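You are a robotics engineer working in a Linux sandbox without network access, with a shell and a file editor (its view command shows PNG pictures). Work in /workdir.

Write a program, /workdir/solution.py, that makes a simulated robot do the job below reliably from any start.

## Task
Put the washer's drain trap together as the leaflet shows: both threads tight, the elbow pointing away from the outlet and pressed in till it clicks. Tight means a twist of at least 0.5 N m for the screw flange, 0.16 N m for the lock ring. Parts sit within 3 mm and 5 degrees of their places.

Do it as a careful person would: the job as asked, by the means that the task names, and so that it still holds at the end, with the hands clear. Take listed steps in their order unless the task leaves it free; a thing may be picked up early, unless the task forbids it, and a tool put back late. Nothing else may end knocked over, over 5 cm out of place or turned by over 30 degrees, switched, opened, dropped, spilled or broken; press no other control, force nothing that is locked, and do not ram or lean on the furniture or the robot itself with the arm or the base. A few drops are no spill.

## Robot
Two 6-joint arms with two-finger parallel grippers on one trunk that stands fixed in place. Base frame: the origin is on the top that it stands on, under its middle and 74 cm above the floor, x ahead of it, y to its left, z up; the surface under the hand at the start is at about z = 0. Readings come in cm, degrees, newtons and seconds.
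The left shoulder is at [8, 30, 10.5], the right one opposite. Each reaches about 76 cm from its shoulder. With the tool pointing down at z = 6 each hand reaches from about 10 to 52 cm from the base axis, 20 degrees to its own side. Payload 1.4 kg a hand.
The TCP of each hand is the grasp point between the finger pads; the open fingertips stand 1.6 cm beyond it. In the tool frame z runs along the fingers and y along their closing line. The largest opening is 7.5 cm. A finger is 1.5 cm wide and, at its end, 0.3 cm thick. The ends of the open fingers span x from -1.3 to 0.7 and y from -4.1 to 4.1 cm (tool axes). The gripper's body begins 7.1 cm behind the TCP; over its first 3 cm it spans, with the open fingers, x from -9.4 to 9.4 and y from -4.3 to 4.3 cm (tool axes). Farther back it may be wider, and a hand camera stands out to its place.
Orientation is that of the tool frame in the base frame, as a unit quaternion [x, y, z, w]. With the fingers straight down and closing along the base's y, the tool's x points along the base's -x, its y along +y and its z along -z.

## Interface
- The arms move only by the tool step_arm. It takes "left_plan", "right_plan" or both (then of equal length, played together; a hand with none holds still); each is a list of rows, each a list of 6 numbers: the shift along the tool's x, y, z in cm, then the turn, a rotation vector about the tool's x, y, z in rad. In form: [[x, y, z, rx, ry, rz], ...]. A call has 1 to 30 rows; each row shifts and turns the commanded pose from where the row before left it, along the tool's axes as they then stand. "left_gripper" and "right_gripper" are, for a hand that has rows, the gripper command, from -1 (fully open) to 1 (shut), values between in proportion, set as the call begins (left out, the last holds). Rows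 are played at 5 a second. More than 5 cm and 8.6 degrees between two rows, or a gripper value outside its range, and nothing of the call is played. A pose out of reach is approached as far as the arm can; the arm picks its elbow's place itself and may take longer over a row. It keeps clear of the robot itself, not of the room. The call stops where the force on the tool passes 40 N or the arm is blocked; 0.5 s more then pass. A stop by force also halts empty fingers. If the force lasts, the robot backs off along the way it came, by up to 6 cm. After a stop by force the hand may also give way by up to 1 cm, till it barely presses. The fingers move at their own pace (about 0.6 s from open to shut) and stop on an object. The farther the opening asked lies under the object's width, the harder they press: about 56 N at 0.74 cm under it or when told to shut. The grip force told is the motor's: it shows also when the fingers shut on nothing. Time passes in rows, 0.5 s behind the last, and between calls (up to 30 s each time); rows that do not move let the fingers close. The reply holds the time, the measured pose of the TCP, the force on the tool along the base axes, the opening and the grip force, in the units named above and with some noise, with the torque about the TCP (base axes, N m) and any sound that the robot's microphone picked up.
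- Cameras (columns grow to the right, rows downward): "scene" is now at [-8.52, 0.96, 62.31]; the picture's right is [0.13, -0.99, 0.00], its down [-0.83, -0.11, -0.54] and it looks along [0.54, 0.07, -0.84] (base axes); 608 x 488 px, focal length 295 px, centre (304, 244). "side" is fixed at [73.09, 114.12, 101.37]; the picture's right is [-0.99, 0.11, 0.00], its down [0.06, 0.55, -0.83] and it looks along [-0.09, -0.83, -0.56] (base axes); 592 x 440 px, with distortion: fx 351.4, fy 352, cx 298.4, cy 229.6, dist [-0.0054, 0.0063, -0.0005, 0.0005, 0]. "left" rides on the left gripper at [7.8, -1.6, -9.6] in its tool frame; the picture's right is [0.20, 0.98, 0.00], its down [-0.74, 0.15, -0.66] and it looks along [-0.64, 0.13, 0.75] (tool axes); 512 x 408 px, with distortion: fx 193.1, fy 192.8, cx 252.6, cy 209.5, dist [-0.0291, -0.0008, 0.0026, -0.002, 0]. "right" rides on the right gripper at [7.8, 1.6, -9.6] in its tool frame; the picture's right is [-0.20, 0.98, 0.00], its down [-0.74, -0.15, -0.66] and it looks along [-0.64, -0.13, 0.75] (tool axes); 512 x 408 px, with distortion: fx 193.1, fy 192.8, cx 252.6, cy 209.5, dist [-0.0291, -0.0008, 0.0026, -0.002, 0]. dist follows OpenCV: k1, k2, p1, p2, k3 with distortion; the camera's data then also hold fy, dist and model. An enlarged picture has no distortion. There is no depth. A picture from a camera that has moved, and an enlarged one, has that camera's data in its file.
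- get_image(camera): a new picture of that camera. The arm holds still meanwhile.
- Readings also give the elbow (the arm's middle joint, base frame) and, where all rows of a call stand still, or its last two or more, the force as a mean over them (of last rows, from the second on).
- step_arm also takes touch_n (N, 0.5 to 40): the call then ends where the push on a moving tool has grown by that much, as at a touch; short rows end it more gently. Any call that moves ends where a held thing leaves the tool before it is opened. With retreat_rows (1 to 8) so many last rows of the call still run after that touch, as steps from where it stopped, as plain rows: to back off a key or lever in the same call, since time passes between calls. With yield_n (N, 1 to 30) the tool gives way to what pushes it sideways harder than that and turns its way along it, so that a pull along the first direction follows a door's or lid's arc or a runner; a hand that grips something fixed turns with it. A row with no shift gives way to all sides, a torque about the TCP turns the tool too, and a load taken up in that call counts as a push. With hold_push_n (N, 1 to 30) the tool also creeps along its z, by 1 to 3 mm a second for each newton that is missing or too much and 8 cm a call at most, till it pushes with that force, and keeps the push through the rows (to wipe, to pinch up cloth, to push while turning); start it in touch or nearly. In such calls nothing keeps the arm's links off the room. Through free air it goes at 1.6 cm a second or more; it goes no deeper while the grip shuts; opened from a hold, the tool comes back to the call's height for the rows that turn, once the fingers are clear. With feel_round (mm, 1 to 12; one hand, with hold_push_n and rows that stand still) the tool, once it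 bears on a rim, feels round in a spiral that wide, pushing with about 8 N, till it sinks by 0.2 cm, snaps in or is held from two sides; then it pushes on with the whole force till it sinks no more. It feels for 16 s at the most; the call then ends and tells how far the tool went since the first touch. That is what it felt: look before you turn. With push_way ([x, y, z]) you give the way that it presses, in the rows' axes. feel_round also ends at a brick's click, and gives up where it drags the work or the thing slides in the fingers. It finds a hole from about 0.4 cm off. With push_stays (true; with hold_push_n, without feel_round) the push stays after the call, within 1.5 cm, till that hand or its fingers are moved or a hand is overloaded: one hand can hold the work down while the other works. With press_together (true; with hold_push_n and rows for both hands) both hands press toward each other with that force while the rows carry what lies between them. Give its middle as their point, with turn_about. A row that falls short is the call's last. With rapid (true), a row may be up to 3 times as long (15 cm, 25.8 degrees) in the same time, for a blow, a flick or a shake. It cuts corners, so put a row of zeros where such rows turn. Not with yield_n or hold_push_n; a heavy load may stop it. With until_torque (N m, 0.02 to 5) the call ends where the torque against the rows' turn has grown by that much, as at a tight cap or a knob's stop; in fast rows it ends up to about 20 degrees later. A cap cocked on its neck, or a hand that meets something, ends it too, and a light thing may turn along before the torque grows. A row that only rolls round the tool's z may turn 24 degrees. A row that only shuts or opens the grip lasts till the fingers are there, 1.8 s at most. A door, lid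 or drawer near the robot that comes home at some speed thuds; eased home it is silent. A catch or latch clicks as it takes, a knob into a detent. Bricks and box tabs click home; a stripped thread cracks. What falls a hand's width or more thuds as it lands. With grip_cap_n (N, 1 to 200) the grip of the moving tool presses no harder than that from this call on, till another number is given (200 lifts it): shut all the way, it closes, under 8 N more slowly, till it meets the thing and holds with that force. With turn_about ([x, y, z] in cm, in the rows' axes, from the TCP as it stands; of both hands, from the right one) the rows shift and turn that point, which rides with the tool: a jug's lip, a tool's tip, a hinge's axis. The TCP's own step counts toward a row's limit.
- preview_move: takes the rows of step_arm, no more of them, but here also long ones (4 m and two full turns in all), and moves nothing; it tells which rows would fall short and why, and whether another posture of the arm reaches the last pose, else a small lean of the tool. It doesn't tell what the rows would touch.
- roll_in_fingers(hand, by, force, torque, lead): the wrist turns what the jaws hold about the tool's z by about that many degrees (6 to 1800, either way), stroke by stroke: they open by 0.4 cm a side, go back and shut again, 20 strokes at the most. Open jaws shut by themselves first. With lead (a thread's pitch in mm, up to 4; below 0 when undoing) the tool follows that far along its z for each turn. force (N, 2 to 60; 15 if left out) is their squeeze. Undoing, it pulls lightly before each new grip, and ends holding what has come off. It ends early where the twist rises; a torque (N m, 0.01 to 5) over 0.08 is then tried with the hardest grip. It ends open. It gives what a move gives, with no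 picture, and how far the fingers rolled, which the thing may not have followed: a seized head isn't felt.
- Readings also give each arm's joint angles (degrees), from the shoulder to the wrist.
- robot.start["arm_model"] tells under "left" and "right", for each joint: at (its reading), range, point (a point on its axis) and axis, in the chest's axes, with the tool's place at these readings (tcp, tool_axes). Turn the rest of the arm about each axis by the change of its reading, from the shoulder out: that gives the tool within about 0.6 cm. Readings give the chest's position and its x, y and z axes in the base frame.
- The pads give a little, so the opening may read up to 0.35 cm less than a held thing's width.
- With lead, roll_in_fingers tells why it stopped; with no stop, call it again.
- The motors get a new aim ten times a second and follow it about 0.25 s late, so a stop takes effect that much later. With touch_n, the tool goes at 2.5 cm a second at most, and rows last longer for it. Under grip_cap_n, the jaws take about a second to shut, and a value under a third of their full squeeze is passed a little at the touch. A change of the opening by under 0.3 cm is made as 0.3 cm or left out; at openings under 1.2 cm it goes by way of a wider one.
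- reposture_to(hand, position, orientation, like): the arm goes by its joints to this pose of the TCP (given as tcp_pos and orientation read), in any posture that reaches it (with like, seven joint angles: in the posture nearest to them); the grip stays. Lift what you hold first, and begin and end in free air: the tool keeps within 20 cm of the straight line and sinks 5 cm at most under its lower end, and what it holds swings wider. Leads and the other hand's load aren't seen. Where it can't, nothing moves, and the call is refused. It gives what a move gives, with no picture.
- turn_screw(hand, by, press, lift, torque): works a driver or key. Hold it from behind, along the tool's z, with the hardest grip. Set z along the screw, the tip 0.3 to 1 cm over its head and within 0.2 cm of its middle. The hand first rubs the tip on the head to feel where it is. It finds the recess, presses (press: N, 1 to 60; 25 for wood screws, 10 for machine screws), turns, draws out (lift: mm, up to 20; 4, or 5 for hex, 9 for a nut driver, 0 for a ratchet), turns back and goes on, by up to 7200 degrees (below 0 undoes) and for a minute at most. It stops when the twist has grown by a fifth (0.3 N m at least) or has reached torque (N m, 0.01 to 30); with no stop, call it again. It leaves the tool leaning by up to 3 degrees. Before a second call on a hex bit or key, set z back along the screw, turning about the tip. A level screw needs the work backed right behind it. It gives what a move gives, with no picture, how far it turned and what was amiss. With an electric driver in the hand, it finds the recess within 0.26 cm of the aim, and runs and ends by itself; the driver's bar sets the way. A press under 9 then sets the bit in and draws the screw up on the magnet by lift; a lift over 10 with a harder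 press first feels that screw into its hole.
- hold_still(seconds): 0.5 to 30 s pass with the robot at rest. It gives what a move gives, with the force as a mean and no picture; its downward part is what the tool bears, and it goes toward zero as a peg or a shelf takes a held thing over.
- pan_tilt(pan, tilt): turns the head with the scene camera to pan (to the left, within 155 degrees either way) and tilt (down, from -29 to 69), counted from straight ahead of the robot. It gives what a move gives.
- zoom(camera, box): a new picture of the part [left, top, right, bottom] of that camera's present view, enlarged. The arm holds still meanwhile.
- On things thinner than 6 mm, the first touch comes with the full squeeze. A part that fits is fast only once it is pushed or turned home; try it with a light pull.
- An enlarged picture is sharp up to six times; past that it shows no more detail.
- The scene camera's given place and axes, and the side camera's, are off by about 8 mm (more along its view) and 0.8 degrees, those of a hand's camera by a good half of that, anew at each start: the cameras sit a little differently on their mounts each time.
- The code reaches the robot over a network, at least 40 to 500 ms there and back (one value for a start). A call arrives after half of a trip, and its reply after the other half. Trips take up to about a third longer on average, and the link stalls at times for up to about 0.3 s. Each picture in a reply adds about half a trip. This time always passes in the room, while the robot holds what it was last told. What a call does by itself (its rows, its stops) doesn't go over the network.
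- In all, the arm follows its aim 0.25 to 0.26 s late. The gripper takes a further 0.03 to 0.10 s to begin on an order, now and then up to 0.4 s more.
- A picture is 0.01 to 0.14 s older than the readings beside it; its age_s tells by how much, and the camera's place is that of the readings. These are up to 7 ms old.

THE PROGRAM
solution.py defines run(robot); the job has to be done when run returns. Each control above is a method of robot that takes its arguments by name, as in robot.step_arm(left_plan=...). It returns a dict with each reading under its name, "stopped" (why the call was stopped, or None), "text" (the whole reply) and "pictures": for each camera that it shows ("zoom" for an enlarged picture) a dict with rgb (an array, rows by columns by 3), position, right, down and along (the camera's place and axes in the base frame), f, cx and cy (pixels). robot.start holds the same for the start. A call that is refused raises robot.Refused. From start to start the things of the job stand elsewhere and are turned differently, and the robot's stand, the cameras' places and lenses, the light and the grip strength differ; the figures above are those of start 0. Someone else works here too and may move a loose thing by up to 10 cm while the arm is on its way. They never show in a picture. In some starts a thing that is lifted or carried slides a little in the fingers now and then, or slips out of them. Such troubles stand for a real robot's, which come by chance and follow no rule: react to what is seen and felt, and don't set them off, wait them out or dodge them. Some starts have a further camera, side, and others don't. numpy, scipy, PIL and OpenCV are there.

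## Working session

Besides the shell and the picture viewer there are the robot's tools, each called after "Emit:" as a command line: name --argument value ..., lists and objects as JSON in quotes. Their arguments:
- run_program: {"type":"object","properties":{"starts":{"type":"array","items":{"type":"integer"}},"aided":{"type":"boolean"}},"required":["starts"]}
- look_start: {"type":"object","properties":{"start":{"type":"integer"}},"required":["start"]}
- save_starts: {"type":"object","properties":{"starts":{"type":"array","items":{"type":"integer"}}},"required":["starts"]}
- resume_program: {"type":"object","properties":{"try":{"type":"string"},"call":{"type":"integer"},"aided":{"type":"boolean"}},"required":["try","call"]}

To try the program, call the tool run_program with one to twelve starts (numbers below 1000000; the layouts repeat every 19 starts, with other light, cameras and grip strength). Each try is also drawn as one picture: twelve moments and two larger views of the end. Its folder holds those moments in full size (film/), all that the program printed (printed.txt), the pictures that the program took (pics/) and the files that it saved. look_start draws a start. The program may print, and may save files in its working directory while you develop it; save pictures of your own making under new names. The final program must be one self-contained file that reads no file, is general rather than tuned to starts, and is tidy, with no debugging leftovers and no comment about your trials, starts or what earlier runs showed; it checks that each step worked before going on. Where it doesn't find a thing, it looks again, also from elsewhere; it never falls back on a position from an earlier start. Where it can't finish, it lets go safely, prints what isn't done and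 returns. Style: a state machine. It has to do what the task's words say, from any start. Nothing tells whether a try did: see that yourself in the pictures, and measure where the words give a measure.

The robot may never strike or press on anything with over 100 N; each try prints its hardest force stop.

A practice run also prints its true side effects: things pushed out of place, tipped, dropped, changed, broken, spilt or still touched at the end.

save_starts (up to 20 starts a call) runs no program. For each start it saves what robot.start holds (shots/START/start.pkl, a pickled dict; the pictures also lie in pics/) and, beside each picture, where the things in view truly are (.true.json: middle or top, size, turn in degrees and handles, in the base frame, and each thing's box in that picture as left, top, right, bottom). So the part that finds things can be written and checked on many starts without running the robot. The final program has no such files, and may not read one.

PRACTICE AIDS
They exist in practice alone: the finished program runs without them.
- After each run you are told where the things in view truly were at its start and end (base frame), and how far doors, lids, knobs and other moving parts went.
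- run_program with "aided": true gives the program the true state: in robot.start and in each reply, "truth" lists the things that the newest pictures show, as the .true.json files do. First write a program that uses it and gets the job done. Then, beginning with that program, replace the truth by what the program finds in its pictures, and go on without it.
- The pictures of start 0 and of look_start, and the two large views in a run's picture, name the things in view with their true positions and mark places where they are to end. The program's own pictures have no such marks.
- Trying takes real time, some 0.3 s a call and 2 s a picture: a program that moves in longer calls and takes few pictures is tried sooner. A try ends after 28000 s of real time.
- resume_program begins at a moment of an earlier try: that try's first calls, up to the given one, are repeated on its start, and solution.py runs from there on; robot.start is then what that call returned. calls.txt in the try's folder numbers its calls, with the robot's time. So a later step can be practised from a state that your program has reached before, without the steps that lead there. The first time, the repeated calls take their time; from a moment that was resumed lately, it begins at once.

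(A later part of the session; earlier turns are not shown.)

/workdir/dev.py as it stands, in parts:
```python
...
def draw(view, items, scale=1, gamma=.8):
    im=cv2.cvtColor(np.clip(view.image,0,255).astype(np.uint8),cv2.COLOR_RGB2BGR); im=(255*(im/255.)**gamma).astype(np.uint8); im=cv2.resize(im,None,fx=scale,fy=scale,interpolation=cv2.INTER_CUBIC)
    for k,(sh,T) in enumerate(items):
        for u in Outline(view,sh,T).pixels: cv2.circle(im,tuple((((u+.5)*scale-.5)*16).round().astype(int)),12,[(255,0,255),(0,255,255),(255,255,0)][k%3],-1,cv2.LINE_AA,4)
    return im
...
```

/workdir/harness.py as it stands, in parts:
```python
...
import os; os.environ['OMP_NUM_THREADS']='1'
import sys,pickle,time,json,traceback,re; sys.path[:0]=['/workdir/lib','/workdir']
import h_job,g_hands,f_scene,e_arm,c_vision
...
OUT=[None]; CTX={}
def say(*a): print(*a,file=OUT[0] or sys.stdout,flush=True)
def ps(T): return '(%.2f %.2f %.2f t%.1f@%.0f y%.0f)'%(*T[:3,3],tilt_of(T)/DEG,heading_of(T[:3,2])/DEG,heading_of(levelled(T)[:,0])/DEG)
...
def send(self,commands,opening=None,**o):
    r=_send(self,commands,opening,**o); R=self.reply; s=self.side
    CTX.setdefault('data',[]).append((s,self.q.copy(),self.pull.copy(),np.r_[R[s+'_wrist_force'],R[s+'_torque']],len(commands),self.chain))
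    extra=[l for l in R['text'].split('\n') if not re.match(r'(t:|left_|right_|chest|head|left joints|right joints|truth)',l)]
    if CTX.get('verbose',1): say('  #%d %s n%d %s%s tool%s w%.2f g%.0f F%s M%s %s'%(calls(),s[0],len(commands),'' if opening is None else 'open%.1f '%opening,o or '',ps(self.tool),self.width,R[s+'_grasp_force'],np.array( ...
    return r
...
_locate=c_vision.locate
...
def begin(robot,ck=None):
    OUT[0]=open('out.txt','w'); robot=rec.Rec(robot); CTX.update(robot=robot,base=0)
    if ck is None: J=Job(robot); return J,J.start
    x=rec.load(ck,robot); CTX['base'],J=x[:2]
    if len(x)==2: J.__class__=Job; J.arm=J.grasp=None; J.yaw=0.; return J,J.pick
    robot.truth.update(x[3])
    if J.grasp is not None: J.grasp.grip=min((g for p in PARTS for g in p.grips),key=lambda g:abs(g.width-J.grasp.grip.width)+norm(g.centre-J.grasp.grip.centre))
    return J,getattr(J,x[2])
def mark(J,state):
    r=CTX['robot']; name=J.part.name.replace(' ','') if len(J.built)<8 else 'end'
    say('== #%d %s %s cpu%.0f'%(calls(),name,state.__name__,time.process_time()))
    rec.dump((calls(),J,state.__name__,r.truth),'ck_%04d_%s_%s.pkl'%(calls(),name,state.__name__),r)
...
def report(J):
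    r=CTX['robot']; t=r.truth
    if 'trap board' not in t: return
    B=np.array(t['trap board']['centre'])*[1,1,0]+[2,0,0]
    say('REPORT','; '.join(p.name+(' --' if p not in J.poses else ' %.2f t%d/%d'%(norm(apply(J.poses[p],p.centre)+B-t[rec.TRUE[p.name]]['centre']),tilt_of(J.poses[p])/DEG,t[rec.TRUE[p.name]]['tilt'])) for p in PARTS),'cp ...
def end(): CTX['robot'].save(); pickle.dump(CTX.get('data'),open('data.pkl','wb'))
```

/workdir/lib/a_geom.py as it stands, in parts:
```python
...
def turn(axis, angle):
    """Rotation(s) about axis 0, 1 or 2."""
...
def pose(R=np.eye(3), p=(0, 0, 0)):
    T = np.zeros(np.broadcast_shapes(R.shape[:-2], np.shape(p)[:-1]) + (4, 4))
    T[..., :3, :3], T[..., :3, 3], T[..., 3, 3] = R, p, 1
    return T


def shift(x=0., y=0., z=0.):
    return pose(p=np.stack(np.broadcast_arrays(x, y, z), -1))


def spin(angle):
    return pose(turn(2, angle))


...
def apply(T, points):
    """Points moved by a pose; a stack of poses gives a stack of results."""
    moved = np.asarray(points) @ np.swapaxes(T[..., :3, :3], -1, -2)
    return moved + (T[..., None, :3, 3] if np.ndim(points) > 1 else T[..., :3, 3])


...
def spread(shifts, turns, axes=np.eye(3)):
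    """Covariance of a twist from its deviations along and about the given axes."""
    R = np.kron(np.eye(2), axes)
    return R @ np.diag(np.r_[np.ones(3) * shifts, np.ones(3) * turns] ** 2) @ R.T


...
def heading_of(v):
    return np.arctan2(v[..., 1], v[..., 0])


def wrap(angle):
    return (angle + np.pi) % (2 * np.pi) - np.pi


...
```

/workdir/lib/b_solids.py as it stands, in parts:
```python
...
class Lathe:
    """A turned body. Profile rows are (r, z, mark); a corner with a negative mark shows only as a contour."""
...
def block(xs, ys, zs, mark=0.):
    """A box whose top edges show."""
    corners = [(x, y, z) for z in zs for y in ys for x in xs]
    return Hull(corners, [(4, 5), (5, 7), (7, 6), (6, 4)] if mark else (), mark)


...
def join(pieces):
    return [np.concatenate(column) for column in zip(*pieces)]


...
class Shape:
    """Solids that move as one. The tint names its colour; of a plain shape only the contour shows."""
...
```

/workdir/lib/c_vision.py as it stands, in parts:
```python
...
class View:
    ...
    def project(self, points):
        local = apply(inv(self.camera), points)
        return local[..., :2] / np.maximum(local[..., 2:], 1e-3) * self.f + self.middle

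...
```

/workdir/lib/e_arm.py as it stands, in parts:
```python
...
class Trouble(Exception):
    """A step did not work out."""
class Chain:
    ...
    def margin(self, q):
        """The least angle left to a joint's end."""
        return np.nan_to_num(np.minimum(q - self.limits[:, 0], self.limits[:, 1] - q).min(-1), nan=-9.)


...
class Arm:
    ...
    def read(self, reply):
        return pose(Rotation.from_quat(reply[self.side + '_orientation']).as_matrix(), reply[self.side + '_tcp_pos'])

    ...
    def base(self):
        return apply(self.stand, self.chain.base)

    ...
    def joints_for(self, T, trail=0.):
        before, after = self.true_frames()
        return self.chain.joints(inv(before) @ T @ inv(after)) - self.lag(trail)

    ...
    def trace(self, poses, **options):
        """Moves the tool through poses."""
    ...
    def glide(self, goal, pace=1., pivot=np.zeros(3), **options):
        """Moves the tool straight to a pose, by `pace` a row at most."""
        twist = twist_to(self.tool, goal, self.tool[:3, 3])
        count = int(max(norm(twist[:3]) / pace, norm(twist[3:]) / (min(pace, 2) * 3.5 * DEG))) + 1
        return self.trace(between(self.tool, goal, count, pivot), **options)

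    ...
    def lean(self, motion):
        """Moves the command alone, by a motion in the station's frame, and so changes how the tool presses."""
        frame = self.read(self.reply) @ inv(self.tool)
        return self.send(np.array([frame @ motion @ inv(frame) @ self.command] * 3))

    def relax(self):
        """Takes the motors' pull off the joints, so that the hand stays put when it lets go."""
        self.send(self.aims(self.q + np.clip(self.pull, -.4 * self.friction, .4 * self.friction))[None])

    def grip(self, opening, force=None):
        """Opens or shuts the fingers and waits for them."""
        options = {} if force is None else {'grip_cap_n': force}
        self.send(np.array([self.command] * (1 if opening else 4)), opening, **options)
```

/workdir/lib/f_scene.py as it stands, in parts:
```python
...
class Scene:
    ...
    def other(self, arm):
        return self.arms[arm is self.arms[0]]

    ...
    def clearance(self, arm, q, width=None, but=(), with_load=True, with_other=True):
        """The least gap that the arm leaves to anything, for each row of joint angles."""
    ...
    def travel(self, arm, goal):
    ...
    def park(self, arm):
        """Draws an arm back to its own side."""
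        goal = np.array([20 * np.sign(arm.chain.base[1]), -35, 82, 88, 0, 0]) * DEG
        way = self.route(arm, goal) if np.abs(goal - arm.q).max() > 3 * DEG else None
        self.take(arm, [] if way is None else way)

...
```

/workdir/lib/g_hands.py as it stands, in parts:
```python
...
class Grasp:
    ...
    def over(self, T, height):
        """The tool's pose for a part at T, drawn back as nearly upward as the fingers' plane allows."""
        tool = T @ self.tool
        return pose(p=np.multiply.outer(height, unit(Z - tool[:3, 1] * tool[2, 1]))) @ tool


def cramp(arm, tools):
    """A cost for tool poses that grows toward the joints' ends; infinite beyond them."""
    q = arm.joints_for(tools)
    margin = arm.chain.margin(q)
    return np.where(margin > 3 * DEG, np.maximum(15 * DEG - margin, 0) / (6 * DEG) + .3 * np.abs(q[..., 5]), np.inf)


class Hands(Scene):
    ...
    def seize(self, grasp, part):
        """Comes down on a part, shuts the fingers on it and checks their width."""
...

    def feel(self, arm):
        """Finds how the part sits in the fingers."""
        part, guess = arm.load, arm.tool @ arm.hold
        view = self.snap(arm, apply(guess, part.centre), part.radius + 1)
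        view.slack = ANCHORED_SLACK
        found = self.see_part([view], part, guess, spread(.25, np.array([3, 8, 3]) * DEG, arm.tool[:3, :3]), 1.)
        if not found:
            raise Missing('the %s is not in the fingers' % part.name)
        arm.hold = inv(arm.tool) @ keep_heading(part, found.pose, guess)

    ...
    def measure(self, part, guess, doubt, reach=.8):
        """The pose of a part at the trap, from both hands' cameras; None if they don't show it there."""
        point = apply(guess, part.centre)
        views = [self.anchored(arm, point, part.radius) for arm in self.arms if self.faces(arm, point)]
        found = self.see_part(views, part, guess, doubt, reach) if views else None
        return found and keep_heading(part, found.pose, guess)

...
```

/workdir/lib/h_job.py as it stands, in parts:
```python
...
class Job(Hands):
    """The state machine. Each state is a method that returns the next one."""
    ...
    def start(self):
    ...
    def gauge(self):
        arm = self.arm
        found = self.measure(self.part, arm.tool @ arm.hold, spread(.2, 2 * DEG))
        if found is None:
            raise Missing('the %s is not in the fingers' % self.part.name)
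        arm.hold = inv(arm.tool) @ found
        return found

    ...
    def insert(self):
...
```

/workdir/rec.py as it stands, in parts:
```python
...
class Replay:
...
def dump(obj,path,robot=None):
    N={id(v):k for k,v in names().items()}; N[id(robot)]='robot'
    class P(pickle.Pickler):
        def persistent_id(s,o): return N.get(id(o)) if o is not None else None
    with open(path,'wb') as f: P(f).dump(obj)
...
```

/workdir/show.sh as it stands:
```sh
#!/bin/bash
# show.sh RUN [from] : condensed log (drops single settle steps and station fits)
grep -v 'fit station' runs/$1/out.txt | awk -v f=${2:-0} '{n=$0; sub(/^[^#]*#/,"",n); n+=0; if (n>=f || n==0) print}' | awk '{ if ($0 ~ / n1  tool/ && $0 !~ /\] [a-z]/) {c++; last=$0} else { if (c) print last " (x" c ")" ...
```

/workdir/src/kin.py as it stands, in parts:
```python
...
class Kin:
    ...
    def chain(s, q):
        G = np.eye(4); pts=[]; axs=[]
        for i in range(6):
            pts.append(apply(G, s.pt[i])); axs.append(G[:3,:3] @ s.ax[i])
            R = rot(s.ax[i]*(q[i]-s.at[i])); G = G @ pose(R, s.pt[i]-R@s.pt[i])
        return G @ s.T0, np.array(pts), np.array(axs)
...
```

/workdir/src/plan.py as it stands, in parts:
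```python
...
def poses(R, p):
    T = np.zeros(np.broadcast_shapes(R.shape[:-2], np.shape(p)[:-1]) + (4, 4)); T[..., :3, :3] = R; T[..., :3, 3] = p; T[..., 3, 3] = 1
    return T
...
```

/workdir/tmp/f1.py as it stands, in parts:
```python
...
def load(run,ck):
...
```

```bash
cd /workdir
cat > solution.py <<'EOF'
import sys; sys.path.insert(0,'/workdir')
from harness import *
def stroke(J):
    T=J.poses[ELBOW]; grip=ELBOW.grips[0]
    need=wrap(-np.pi/2-heading_of(T[:3,0])); opts=[]
    for arm in J.arms:
        for heading in (0,np.pi):
            for pitch in np.array([17,22,27,32])*DEG:
                tool=grip.tool(heading,pitch)
                for total in (need,need-np.sign(need)*2*np.pi):
                    angles=np.linspace(0,total,int(abs(total)/(3*DEG))+2)
                    c=np.maximum(cramp(arm,spin(angles)@T@tool),cramp(arm,shift(z=3.)@spin(angles)@T@tool))
                    n=np.isfinite(np.r_[c,np.inf]).argmin()
                    if n: opts.append((abs(total-angles[n-1])*10+(n<len(angles))*10+abs(total)+c[:n].max()*.3+abs(pitch/DEG-22)/20,Grasp(arm,grip,tool),angles[:n]))
    return min(opts,key=lambda o:o[0])[1:]
def run(robot):
    J,s=begin(robot,'/workdir/runs/031_start0/ck_0744_elbow_let_go.pkl')
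    try:
        arm=J.arm
        J.poses[ELBOW]=arm.tool@arm.hold
        arm.relax(); arm.grip(arm.width+1.2); arm.load=None
        arm.glide(arm.tool@shift(z=-4.5),.7)
        for k in range(3):
            J.poses[ELBOW]=J.measure(ELBOW,J.poses[ELBOW],spread(.1,np.array([1,1,5])*DEG))
            g,angles=stroke(J); arm=J.arm=g.arm; say('stroke',arm.side,ps(J.poses[ELBOW]@g.tool),angles[-1]/DEG)
            J.park(J.other(arm)); J.travel(arm,arm.joints_for(g.over(J.poses[ELBOW],4.)))
            J.seize(g,ELBOW)
            arm.trace(spin(angles[1:])@arm.tool,touching=True)
            T=J.gauge()
            if abs(wrap(-np.pi/2-heading_of(T[:3,0])))<8*DEG: break
            J.poses[ELBOW]=T; arm.relax(); arm.grip(arm.width+1.6); arm.load=None
            arm.glide(shift(z=4.)@arm.tool,1.)
        mark(J,J.let_go)
        for k in range(12):
            arm.lean(shift(z=-.25))
            if arm.reply[arm.side+'_wrist_force'][2]>30 or 'click' in arm.reply['text']: break
        J.gauge()
        mark(J,J.let_go)
    except Exception: say(traceback.format_exc())
    report(J)
    end()
EOF
```

```text
(no output)
```

Emit:
resume_program --try "031_start0" --call 744 --aided true

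```text
start 0: the program ran to its end; ended at 989 s after 2 calls; force stops 0; side effects: none; picture: runs/032_start0/film.png
truly, at the start (base frame, cm): water seal cup middle [44.9, -10.6, 3.7], turned 0.0 degrees; flange gasket middle [40.0, 28.0, 2.4], turned -90.0 degrees; odour pipe middle [40.5, -20.3, 5.6], turned -37.0 degrees; lint basket middle [25.0, 19.5, 3.6], turned -90.0 degrees; rubber bush middle [13.9, 19.7, 1.1], turned -38.0 degrees; screw flange middle [28.5, -15.8, 3.3], turned -90.0 degrees; lock ring middle [21.9, 32.3, 2.6], turned -96.0 degrees; hose elbow middle [16.3, 5.0, 1.7], turned 36.0 degrees; yellow t-shirt middle [35.0, -48.1, 0.2], its own corners (two of the hem, then the upper outer ends) [[51.7, -25.0, 0.2], [18.4, -25.0, 0.2], [9.8, -59.6, 0.3], [60.2, -59.6, 0.3]], the middle of its top edge [35.0, -68.4, 0.2], 100% lying open; trap pot middle [36.5, 7.6, 5.5], turned -90.0 degrees; trap board middle [34.5, 7.0, 1.5], turned -90.0 degrees; trap leaflet middle [62.7, 10.8, 13.3], turned -94.0 degrees
truly, at the end (base frame, cm): flange gasket middle [36.5, 6.9, 10.0], turned -47.0 degrees; rubber bush middle [36.6, 6.9, 16.1], turned -55.0 degrees; screw flange middle [36.5, 7.0, 11.5], turned -75.0 degrees; lock ring middle [36.5, 7.0, 14.7], turned -149.0 degrees; hose elbow middle [36.8, 9.0, 18.4], turned 82.0 degrees; trap pot middle [36.5, 7.6, 5.5], turned -91.0 degrees; trap board middle [34.5, 7.0, 1.5], turned -90.0 degrees; trap leaflet middle [62.7, 10.8, 13.3], turned -94.0 degrees
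```

```bash
cd /workdir; ./show.sh 032_start0 0 280
```

```text
  #745 l n1  tool(-0.00 3.44 20.06 t79.5@-21 y-109) w2.94 g33 F[-1.   0.5  3.1] M[ 0.08  0.06 -0.01]  (x1)
  #746 l n1 open4.1  tool(-0.02 3.42 20.07 t79.5@-21 y-109) w4.14 g0 F[-0.8  0.4  2.1] M[0.02 0.04 0.01] 
Traceback (most recent call last):
  File "solution.py", line 22, in run
    arm.glide(arm.tool@shift(z=-4.5),.7)
    ~~~~~~~~~^^^^^^^^^^^^^^^^^^^^^^^^^^^
  File "/workdir/lib/e_arm.py", line 217, in glide
    return self.trace(between(self.tool, goal, count, pivot), **options)
           ~~~~~~~~~~^^^^^^^^^^^^^^^^^^^^^^^^^^^^^^^^^^^^^^^^^^^^^^^^^^^
  File "/workdir/lib/e_arm.py", line 210, in trace
    raise Trouble('the %s arm cannot reach' % self.side)
e_arm.Trouble: the left arm cannot reach

REPORT cup 0.15 t0/0; gasket 0.13 t0/0; flange 0.25 t1/0; pipe 0.11 t1/0; basket 0.13 t0/0; lock ring 0.00 t0/0; bush 0.07 t0/0; elbow 0.13 t0/0 cpu0
```

```bash
cd /workdir; python - <<'EOF'
p='lib/g_hands.py'; s=open(p).read()
s=s.replace('''    def feel(self, arm):''','''    def back_off(self, arm, distance=4.):
        """Draws the open fingers off whatever is between them, within their own plane and as nearly upward as can be."""
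        ways = turn(1, np.arange(-100, 101, 10) * DEG) @ -Z @ arm.tool[:3, :3].T
        q = arm.joints_for(pose(p=ways[:, None] * np.linspace(.25, 1, 4)[:, None] * distance) @ arm.tool)
        free = arm.chain.margin(q).min(1) > 0
        if not free.any():
            raise Trouble('the %s arm cannot draw back' % arm.side)
        gaps = self.clearance(arm, q[free].reshape(-1, 6)).reshape(-1, 4)
        merit = 4 * np.minimum(gaps.min(1), .3) + .3 * np.minimum(gaps[:, -1], 2) + ways[free, 2]
        arm.glide(pose(p=ways[free][merit.argmax()] * distance) @ arm.tool, .7)

    def feel(self, arm):''')
open(p,'w').write(s)
s=open('solution.py').read()
s=s.replace("arm.glide(arm.tool@shift(z=-4.5),.7)","J.back_off(arm,4.5); say(arm.chain.limits/DEG)").replace("arm.glide(shift(z=4.)@arm.tool,1.)","J.back_off(arm)")
open('solution.py','w').write(s)
EOF
```

```text
(no output)
```

Emit:
resume_program --try "031_start0" --call 744 --aided true

```text
start 0: the program ran to its end; ended at 991 s after 5 calls; force stops 0; side effects: none; picture: runs/033_start0/film.png
truly, at the start (base frame, cm): water seal cup middle [44.9, -10.6, 3.7], turned 0.0 degrees; flange gasket middle [40.0, 28.0, 2.4], turned -90.0 degrees; odour pipe middle [40.5, -20.3, 5.6], turned -37.0 degrees; lint basket middle [25.0, 19.5, 3.6], turned -90.0 degrees; rubber bush middle [13.9, 19.7, 1.1], turned -38.0 degrees; screw flange middle [28.5, -15.8, 3.3], turned -90.0 degrees; lock ring middle [21.9, 32.3, 2.6], turned -96.0 degrees; hose elbow middle [16.3, 5.0, 1.7], turned 36.0 degrees; yellow t-shirt middle [35.0, -48.1, 0.2], its own corners (two of the hem, then the upper outer ends) [[51.7, -25.0, 0.2], [18.4, -25.0, 0.2], [9.8, -59.6, 0.3], [60.2, -59.6, 0.3]],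 the middle of its top edge [35.0, -68.4, 0.2], 100% lying open; trap pot middle [36.5, 7.6, 5.5], turned -90.0 degrees; trap board middle [34.5, 7.0, 1.5], turned -90.0 degrees; trap leaflet middle [62.7, 10.8, 13.3], turned -94.0 degrees
truly, at the end (base frame, cm): flange gasket middle [36.5, 6.9, 10.0], turned -47.0 degrees; rubber bush middle [36.6, 6.9, 16.1], turned -55.0 degrees; screw flange middle [36.5, 7.0, 11.5], turned -75.0 degrees; lock ring middle [36.5, 7.0, 14.7], turned -149.0 degrees; hose elbow middle [36.8, 9.0, 18.4], turned 82.0 degrees; trap pot middle [36.5, 7.6, 5.5], turned -91.0 degrees; trap board middle [34.5, 7.0, 1.5], turned -90.0 degrees; trap leaflet middle [62.7, 10.8, 13.3], turned -94.0 degrees
```

```bash
cd /workdir; ./show.sh 033_start0 0 280
```

```text
  #745 l n1  tool(-0.03 3.45 20.09 t79.4@-21 y-109) w2.94 g33 F[-0.7  1.   2.2] M[ 0.08  0.07 -0.01]  (x1)
  #746 l n1 open4.1  tool(-0.04 3.44 20.09 t79.4@-21 y-109) w4.14 g0 F[-0.8  0.5  2.2] M[0.03 0.03 0.  ] 
  #747 l n7  tool(2.31 7.29 20.20 t79.6@-20 y-108) w4.14 g0 F[-4.4 -0.4  0. ] M[ 0.02 -0.06  0.08] 
[[-173.    148.  ]
 [ -88.01  117.99]
 [ -11.76  161.24]
 [ -74.24  101.76]
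 [ -88.     88.  ]
 [-118.    118.  ]]
  #749 fit elbow v2 s0.41 e22 sh0.84 (-0.02 -0.05 15.33 t0.4@-52 y80) c[ 0.35  2.01 18.38] from(-0.01 -0.10 15.45 t0.5@-28 y80) TRUE [ 0.3  2.  18.4] t0 y82.0
Traceback (most recent call last):
  File "solution.py", line 25, in run
    g,angles=stroke(J); arm=J.arm=g.arm; say('stroke',arm.side,ps(J.poses[ELBOW]@g.tool),angles[-1]/DEG)
             ~~~~~~^^^
  File "solution.py", line 15, in stroke
    return min(opts,key=lambda o:o[0])[1:]
           ~~~^^^^^^^^^^^^^^^^^^^^^^^^
ValueError: min() iterable argument is empty

REPORT cup 0.15 t0/0; gasket 0.13 t0/0; flange 0.25 t1/0; pipe 0.11 t1/0; basket 0.13 t0/0; lock ring 0.00 t0/0; bush 0.07 t0/0; elbow 0.05 t0/0 cpu1
```

```bash
cd /workdir; cat > tmp/reach.py <<'EOF'
import sys,pickle; sys.path[:0]=['/workdir/lib','/workdir']
from h_job import *
class R: pass
def make(n):
    r=R(); r.start=pickle.load(open('shots/%d/start.pkl'%n,'rb')); return Job(r)
import json,glob
def truth(n):
    t={}
    for f in glob.glob('shots/%d/pics/*.true.json'%n):
        d=json.load(open(f))
        for x in (d if isinstance(d,list) else d.get('things',d.get('truth',[]))): t[x['name']]=x
    return t
if __name__=='__main__':
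    for n in range(19):
        t=truth(n); J=make(n); print(n,t['trap board']['centre'],t['trap board']['yaw'],J.arms[0].chain.base.round(1),J.arms[1].chain.base.round(1))
    for n in map(int,sys.argv[1:]):
        t=truth(n); J=make(n); B=np.array(t['trap board']['centre'])*[1,1,0]+[2,0,0]
        for arm in J.arms:
            arm.stand=pose(p=-B); print(n,arm.side,B)
            for pitch in range(10,75,10):
                h=np.arange(-180,180,10)*DEG
                tools=shift(z=15.3)@ELBOW.grips[0].tool(h,pitch*DEG)
                m=np.minimum(arm.chain.margin(arm.joints_for(tools)),arm.chain.margin(arm.joints_for(shift(z=3.)@tools)))
                print('%3d'%pitch,''.join('#' if x>5*DEG else '+' if x>0 else '.' for x in m))
EOF
python tmp/reach.py 0 4 2>&1 | tail -60
```

```text
0 [34.5, 7.0, 1.5] -90.0 [ 6.  30.  10.5] [  6.  -30.   10.5]
1 [34.5, -3.0, 1.5] -90.0 [ 6.  30.  10.5] [  6.  -30.   10.5]
2 [34.5, -3.0, 1.5] -90.0 [ 6.  30.  10.5] [  6.  -30.   10.5]
3 [34.5, 7.0, 1.5] -90.0 [ 6.  30.  10.5] [  6.  -30.   10.5]
4 [34.5, -8.0, 1.5] -90.0 [ 6.  30.  10.5] [  6.  -30.   10.5]
5 [34.5, 2.0, 1.5] -90.0 [ 6.  30.  10.5] [  6.  -30.   10.5]
6 [34.5, -3.0, 1.5] -90.0 [ 6.  30.  10.5] [  6.  -30.   10.5]
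7 [34.5, 2.0, 1.5] -90.0 [ 6.  30.  10.5] [  6.  -30.   10.5]
8 [34.5, -3.0, 1.5] -90.0 [ 6.  30.  10.5] [  6.  -30.   10.5]
9 [34.5, 7.0, 1.5] -90.0 [ 6.  30.  10.5] [  6.  -30.   10.5]
10 [34.5, -3.0, 1.5] -90.0 [ 6.  30.  10.5] [  6.  -30.   10.5]
11 [34.5, -3.0, 1.5] -90.0 [ 6.  30.  10.5] [  6.  -30.   10.5]
12 [29.5, -3.0, 1.5] -90.0 [ 6.  30.  10.5] [  6.  -30.   10.5]
13 [34.5, -13.0, 1.5] -90.0 [ 6.  30.  10.5] [  6.  -30.   10.5]
14 [29.5, 7.0, 1.5] -90.0 [ 6.  30.  10.5] [  6.  -30.   10.5]
15 [34.5, -3.0, 1.5] -90.0 [ 6.  30.  10.5] [  6.  -30.   10.5]
16 [34.5, -3.0, 1.5] -90.0 [ 6.  30.  10.5] [  6.  -30.   10.5]
17 [34.5, -3.0, 1.5] -90.0 [ 6.  30.  10.5] [  6.  -30.   10.5]
18 [34.5, -8.0, 1.5] -90.0 [ 6.  30.  10.5] [  6.  -30.   10.5]
0 left [36.5  7.   0. ]
 10 ....................................
 20 ............++++++..................
 30 .........+##########................
 40 ........+############...............
 50 ........#############+..............
 60 ........#############+..............
 70 ........#############+..............
0 right [36.5  7.   0. ]
 10 ....................................
 20 ....................................
 30 .......................+............
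 40 ...................#########........
 50 ..................###########.......
 60 .................#############......
 70 .................#############......
4 left [36.5 -8.   0. ]
 10 ....................................
 20 ....................................
 30 ....................................
 40 .........#########..................
 50 ........###########.................
 60 .......#############................
 70 .......#############................
4 right [36.5 -8.   0. ]
 10 ....................................
 20 ...................++++++...........
 30 ................+##########+........
 40 ................############........
 50 ...............+############+.......
 60 ...............##############.......
 70 ...............##############.......
```

```bash
cd /workdir
python - <<'EOF'
import pickle,cv2,numpy as np
L=pickle.load(open('runs/025_start0/log.pkl','rb'))
def pic(c): return cv2.cvtColor(np.array(L[c-279][2]['pictures']['zoom']['rgb']),cv2.COLOR_RGB2BGR)
ims=[]
for c in (410,412,422,426,428,429):
    im=pic(c); print(im.shape); ims.append(cv2.resize(im,(768,612),interpolation=cv2.INTER_CUBIC))
cv2.imwrite('tmp/m.png',cv2.resize(np.vstack([np.hstack(ims[:3]),np.hstack(ims[3:])]),None,fx=.75,fy=.75,interpolation=cv2.INTER_AREA))
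EOF
ls runs/007_start13/ runs/007_start10 | head -20
```

```text
(410, 512, 3)
(410, 512, 3)
(410, 512, 3)
(410, 512, 3)
(410, 512, 3)
(410, 512, 3)
runs/007_start10:
calls.txt
film
film.png
log.pkl
pics
printed.txt
solution.py

runs/007_start13/:
calls.txt
film
film.png
log.pkl
pics
printed.txt
solution.py
```

View /workdir/tmp/m.png

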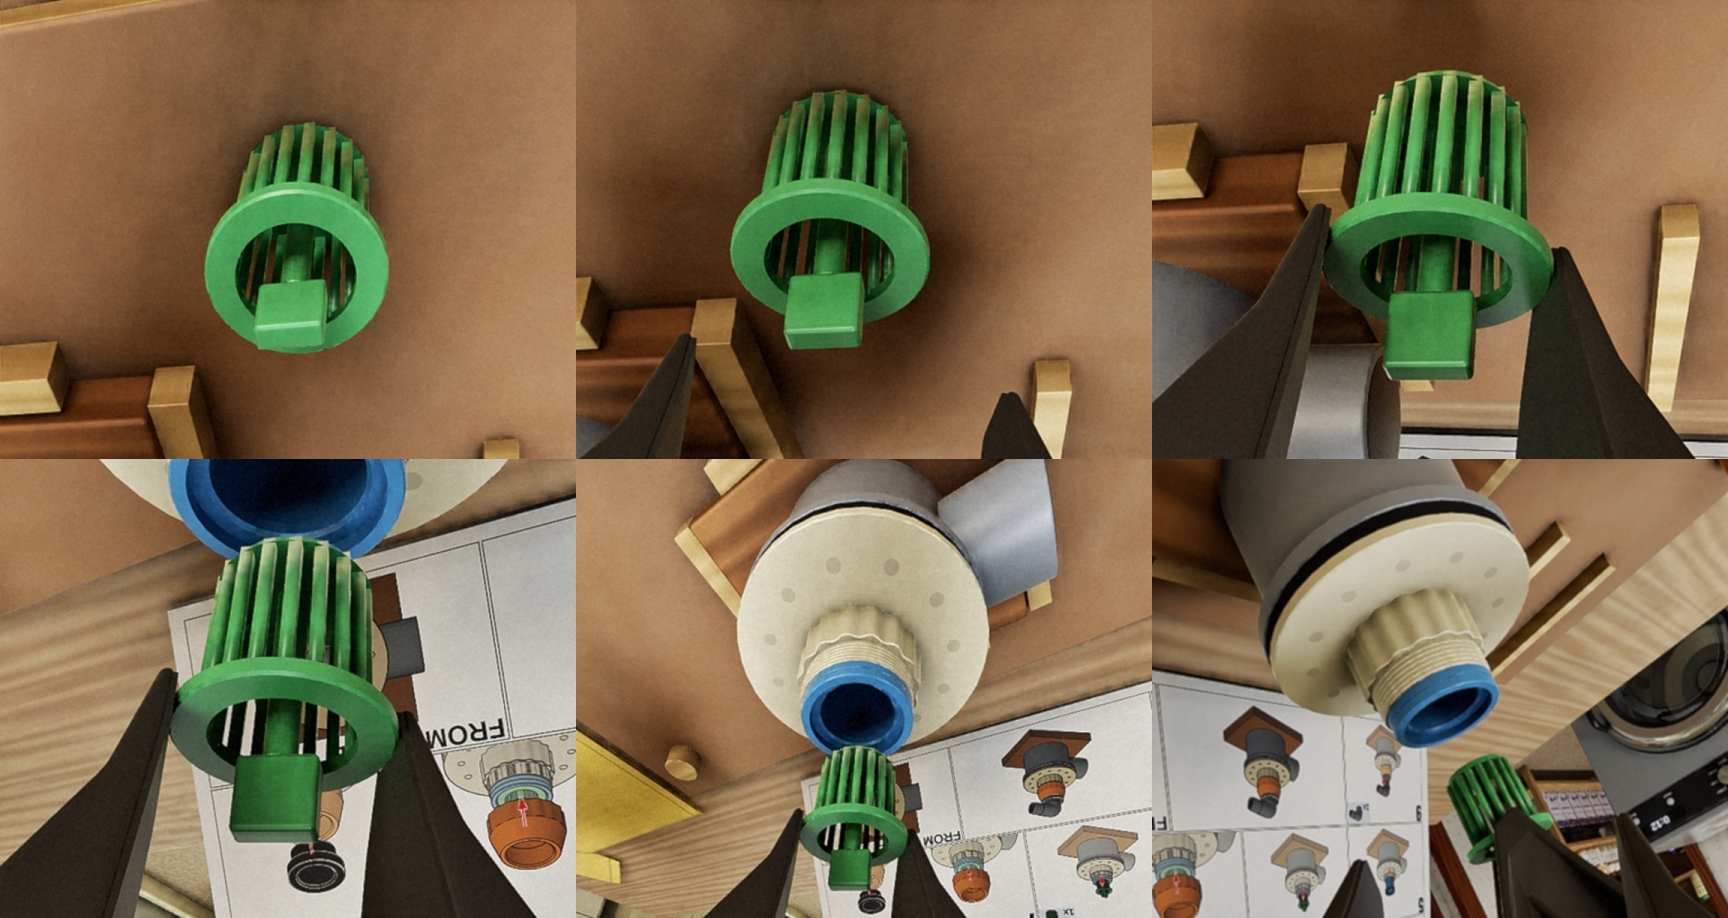

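```bash
cd /workdir; cat > tmp/fitb.py <<'EOF'
import sys,os; sys.path.insert(0,'/workdir')
from harness import *
import harness
R=rec.Replay('/workdir/runs/025_start0/log.pkl'); R.i=407-279
x=rec.load('/workdir/runs/025_start0/ck_0407_basket_pick.pkl',R); J=x[1]
J.grasp.grip=PIPE.grips[0]
CTX.update(robot=R,base=279,verbose=0,draw=0); OUT[0]=open('/dev/null','w')
got=[]
def loc(views,shape,guesses,*a,**k):
    f=harness._locate(views,shape,guesses,*a,**k)
    if shape is BASKET: got.append((views,f.pose,[t for t in R.log[R.i][2].get('truth',[]) if t['name']=='lint basket']))
    return f
for m in (f_scene,g_hands,h_job): m.locate=loc
s=J.pick
try:
    while s.__name__!='let_go': s=s()
except Exception as e: print(repr(e))
print(len(got),R.i+279)
rec.dump(got,'tmp/basket_views.pkl')
EOF
python tmp/fitb.py
cat > tmp/fitb2.py <<'EOF'
import sys,os; sys.path.insert(0,'/workdir')
from harness import *
got=rec.load('tmp/basket_views.pkl')[:11]
def shape(p):
    r0,z1,r1,r2,z2,R,z3,ri=p
    return Shape(Lathe([(0,0,0),(r0,0,.6),(r1,z1,-.5),(r2,z2,0),(R,z2,1),(R,z3,1),(ri,z3,1),(ri,.3,0),(0,.3,0)]),block((-.5,.5),(-.5,.5),(.3,5.4)),tint='green')
def score(p,show=False):
    sh=shape(p); tot=0
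    for views,T,t in got:
        for v in views: v.blockers=[b for b in v.blockers if b[0] is not BASKET]
        f=fit(views,sh,T,spread(.2,2*DEG),None,.1); tot+=f.score
        if show: print('%.2f'%f.score,ps(f.pose),apply(f.pose,[0,0,2.7]),t and np.array(t[0]['centre'])-[36.5,7,0],t and t[0]['tilt'])
    return tot/len(got)
p=np.array([1.25,.7,1.48,1.5,3.36,1.95,3.66,1.28]); best=score(p); print(best)
for step in (.08,.04,.02):
    for i in (0,1,2,3,6,7):
        for sgn in (1,-1):
            while True:
                q=p.copy(); q[i]+=sgn*step*(3 if i==1 else 1); s=score(q)
                if s>best: best,p=s,q
                else: break
    print(step,best,p)
score(p,True)
EOF
python tmp/fitb2.py
```

```text
12 479
0.5989822522048934
0.08 0.6241175204796824 [0.93 1.42 1.48 1.5  3.36 1.95 3.66 1.28]
0.04 0.6351708387296822 [0.93 1.42 1.48 1.54 3.36 1.95 3.7  1.32]
0.02 0.6481586913396327 [0.81 1.42 1.48 1.54 3.36 1.95 3.72 1.3 ]
0.74 (-11.22 13.09 0.65 t1.8@-43 y0) [-11.16  13.03   3.34] [-11.5  12.5   3.6] 0
0.76 (-11.34 12.51 0.64 t1.5@-4 y0) [-11.27  12.5    3.34] [-11.5  12.5   3.6] 0
0.68 (-11.20 12.63 4.32 t0.7@-32 y-1) [-11.17  12.61   7.02] [-11.4  12.6   7.3] 1
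0.67 (0.36 0.19 16.70 t0.2@-29 y-20) [ 0.37  0.19 19.4 ] [ 0.1  0.4 19.7] 1
0.65 (0.12 0.26 17.00 t0.6@103 y-20) [ 0.12  0.29 19.7 ] [ 0.   0.3 19.8] 1
0.64 (0.14 -0.20 15.36 t0.7@-164 y-21) [ 0.11 -0.21 18.06] [ 0.  -0.2 18.2] 2
0.54 (0.24 -0.34 15.30 t4.4@158 y-20) [ 0.05 -0.26 17.99] [ 0.  -0.2 18.1] 2
0.64 (0.13 0.13 15.23 t0.6@-34 y-19) [ 0.16  0.12 17.93] [ 0.   0.1 18. ] 1
0.55 (-0.29 -0.17 15.21 t1.9@159 y-19) [-0.37 -0.14 17.91] [-0.4  0.  18. ] 1
0.63 (0.06 0.33 15.06 t2.3@-18 y-19) [ 0.17  0.3  17.75] [ 0.   0.2 17.9] 1
0.64 (0.33 0.09 14.08 t1.6@-55 y-20) [ 0.37  0.03 16.78] [ 0.2 -0.1 16.9] 2
```

```bash
cd /workdir; cat > tmp/fitb3.py <<'EOF'
import sys,os; sys.path.insert(0,'/workdir')
from harness import *
got=rec.load('tmp/basket_views.pkl')[:11]
print(got[0][2])
def shape(p):
    r0,z1,r1,r2,z2,R,z3,ri=p
    return Shape(Lathe([(0,0,0),(r0,0,.6),(r1,z1,-.5),(r2,z2,0),(R,z2,1),(R,z3,1),(ri,z3,1),(ri,.3,0),(0,.3,0)]),block((-.5,.5),(-.5,.5),(.3,5.4)),tint='green')
sh=shape([float(a) for a in sys.argv[1:]]); ims=[]
for k,(views,T,t) in enumerate(got):
    for v in views: v.blockers=[b for b in v.blockers if b[0] is not BASKET]
    f=fit(views,sh,T,spread(.2,2*DEG),None,.1)
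    print('%.2f'%f.score,ps(f.pose),apply(f.pose,[0,0,2.7])-(np.array(t[0]['centre'])-[36.5,7,0]),t and t[0]['tilt'])
    if k in (1,3,4):
        for v in views:
            im=dev.draw(v,[(sh,f.pose)],3 if k<4 else 5); c=(v.project(apply(f.pose,[0,0,2.2]))*(3 if k<4 else 5)).astype(int)
            im=cv2.copyMakeBorder(im,400,400,400,400,0); ims.append(cv2.resize(im[c[1]:c[1]+800,c[0]+50:c[0]+750],None,fx=.55,fy=.55,interpolation=cv2.INTER_AREA))
cv2.imwrite('tmp/m.png',np.hstack(ims))
EOF
python tmp/fitb3.py 1.2 .7 1.5 1.53 3.2 1.95 3.5 1.3
```

```text
[{'name': 'lint basket', 'centre': [25.0, 19.5, 3.6], 'size': [3.9, 3.8, 5.3], 'yaw': -90.0, 'tilt': 0, 'foot_top_z': [0.9, 6.2]}]
0.70 (-11.11 13.08 0.82 t1.3@-110 y0) [ 0.37  0.53 -0.08] 0
0.67 (-11.33 12.51 0.86 t1.3@-2 y0) [ 0.23  0.01 -0.04] 0
0.57 (-11.25 12.65 4.56 t0.8@-38 y-1) [ 0.18  0.02 -0.04] 1
0.55 (0.27 0.27 16.97 t0.5@-51 y-20) [ 0.18 -0.15 -0.03] 1
0.63 (0.13 0.27 17.19 t0.7@101 y-20) [0.13 0.   0.09] 1
0.55 (0.13 -0.16 15.46 t1.4@-87 y-21) [ 0.13 -0.03 -0.04] 2
0.55 (0.10 -0.23 15.31 t1.1@-150 y-20) [ 0.06 -0.06 -0.09] 2
0.49 (0.26 0.13 15.34 t3.1@163 y-19) [0.12 0.07 0.04] 1
0.54 (-0.36 -0.09 15.24 t1.3@-72 y-19) [ 0.06 -0.15 -0.06] 1
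0.49 (0.21 0.30 15.17 t1.7@152 y-19) [ 0.14  0.14 -0.03] 1
0.61 (0.33 0.09 14.27 t1.5@-52 y-20) [0.18 0.13 0.07] 2
```

View /workdir/tmp/m.png

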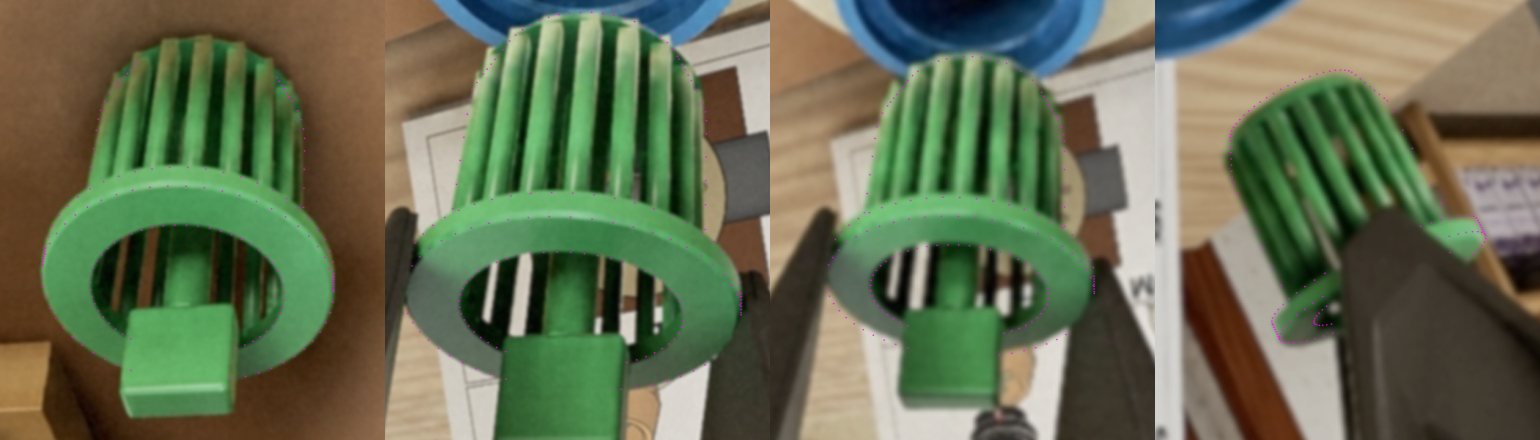

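```bash
cd /workdir; cat > tmp/fitb2.py <<'EOF'
import sys,os; sys.path.insert(0,'/workdir')
from harness import *
got=rec.load('tmp/basket_views.pkl')[:11]
def shape(p):
    r0,z1,r1,r2,z2,R,z3,ri=p
    return Shape(Lathe([(0,0,0),(r0,0,-.4),(r1,z1,-.4),(r2,z2,0),(R,z2,1),(R,z3,1),(ri,z3,1),(ri,.3,0),(0,.3,0)]),block((-.5,.5),(-.5,.5),(.3,5.3)),tint='green')
def score(p,show=False):
    sh=shape(p); tot=0; E=[]
    for views,T,t in got:
        for v in views: v.blockers=[b for b in v.blockers if b[0] is not BASKET]
        f=fit(views,sh,shift(z=3.7-p[6])@T,spread(.2,2*DEG),None,.1); tot+=f.evidence
        E.append(apply(f.pose,[0,0,2.65])-(np.array(t[0]['centre'])-[36.5,7,0]))
        if show: print('%.2f'%f.score,ps(f.pose),E[-1],t[0]['tilt'])
    return tot/len(got)-60*abs(np.mean(E,0)[2])
p=np.array([1.3,.3,1.48,1.5,3.15,1.92,3.45,1.28]); best=score(p); print(best)
for step in (.06,.03,.015):
    for i in (0,1,2,3,4,5,6,7):
        for sgn in (1,-1):
            for _ in range(3):
                q=p.copy(); q[i]+=sgn*step*(2 if i==1 else .4 if i==5 else 1); s=score(q)
                if s>best: best,p=s,q
                else: break
    print(step,best,p)
score(p,True)
EOF
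python tmp/fitb2.py
```

```text
40.66420888635185
0.06 45.78150895547286 [1.3  0.42 1.48 1.5  3.09 1.9  3.45 1.28]
0.03 46.052507100170054 [1.3  0.36 1.48 1.5  3.09 1.91 3.45 1.28]
0.015 46.767069320700344 [1.31 0.39 1.47 1.51 3.09 1.9  3.47 1.28]
0.73 (-11.28 13.10 1.10 t1.1@-84 y0) [0.22 0.55 0.15] 0
0.73 (-11.44 12.54 1.03 t0.7@-3 y0) [0.1  0.04 0.08] 0
0.70 (-11.24 12.63 4.64 t0.3@-142 y-1) [ 0.15  0.03 -0.01] 1
0.66 (0.31 0.23 17.02 t0.6@161 y-20) [ 0.18 -0.16 -0.03] 1
0.70 (0.14 0.28 17.25 t0.8@126 y-20) [0.12 0.   0.1 ] 1
0.68 (0.14 -0.18 15.61 t1.1@-163 y-21) [0.1  0.   0.06] 2
0.54 (0.22 -0.33 15.53 t4.2@157 y-20) [ 0.04 -0.05  0.07] 2
0.70 (0.17 0.14 15.47 t0.2@-72 y-19) [0.18 0.03 0.12] 1
0.59 (-0.33 -0.12 15.44 t1.1@177 y-19) [ 0.01 -0.11  0.08] 1
0.69 (0.12 0.33 15.30 t1.7@-19 y-19) [0.19 0.1  0.05] 1
0.72 (0.37 0.07 14.32 t1.1@-74 y-20) [0.18 0.12 0.07] 2
```

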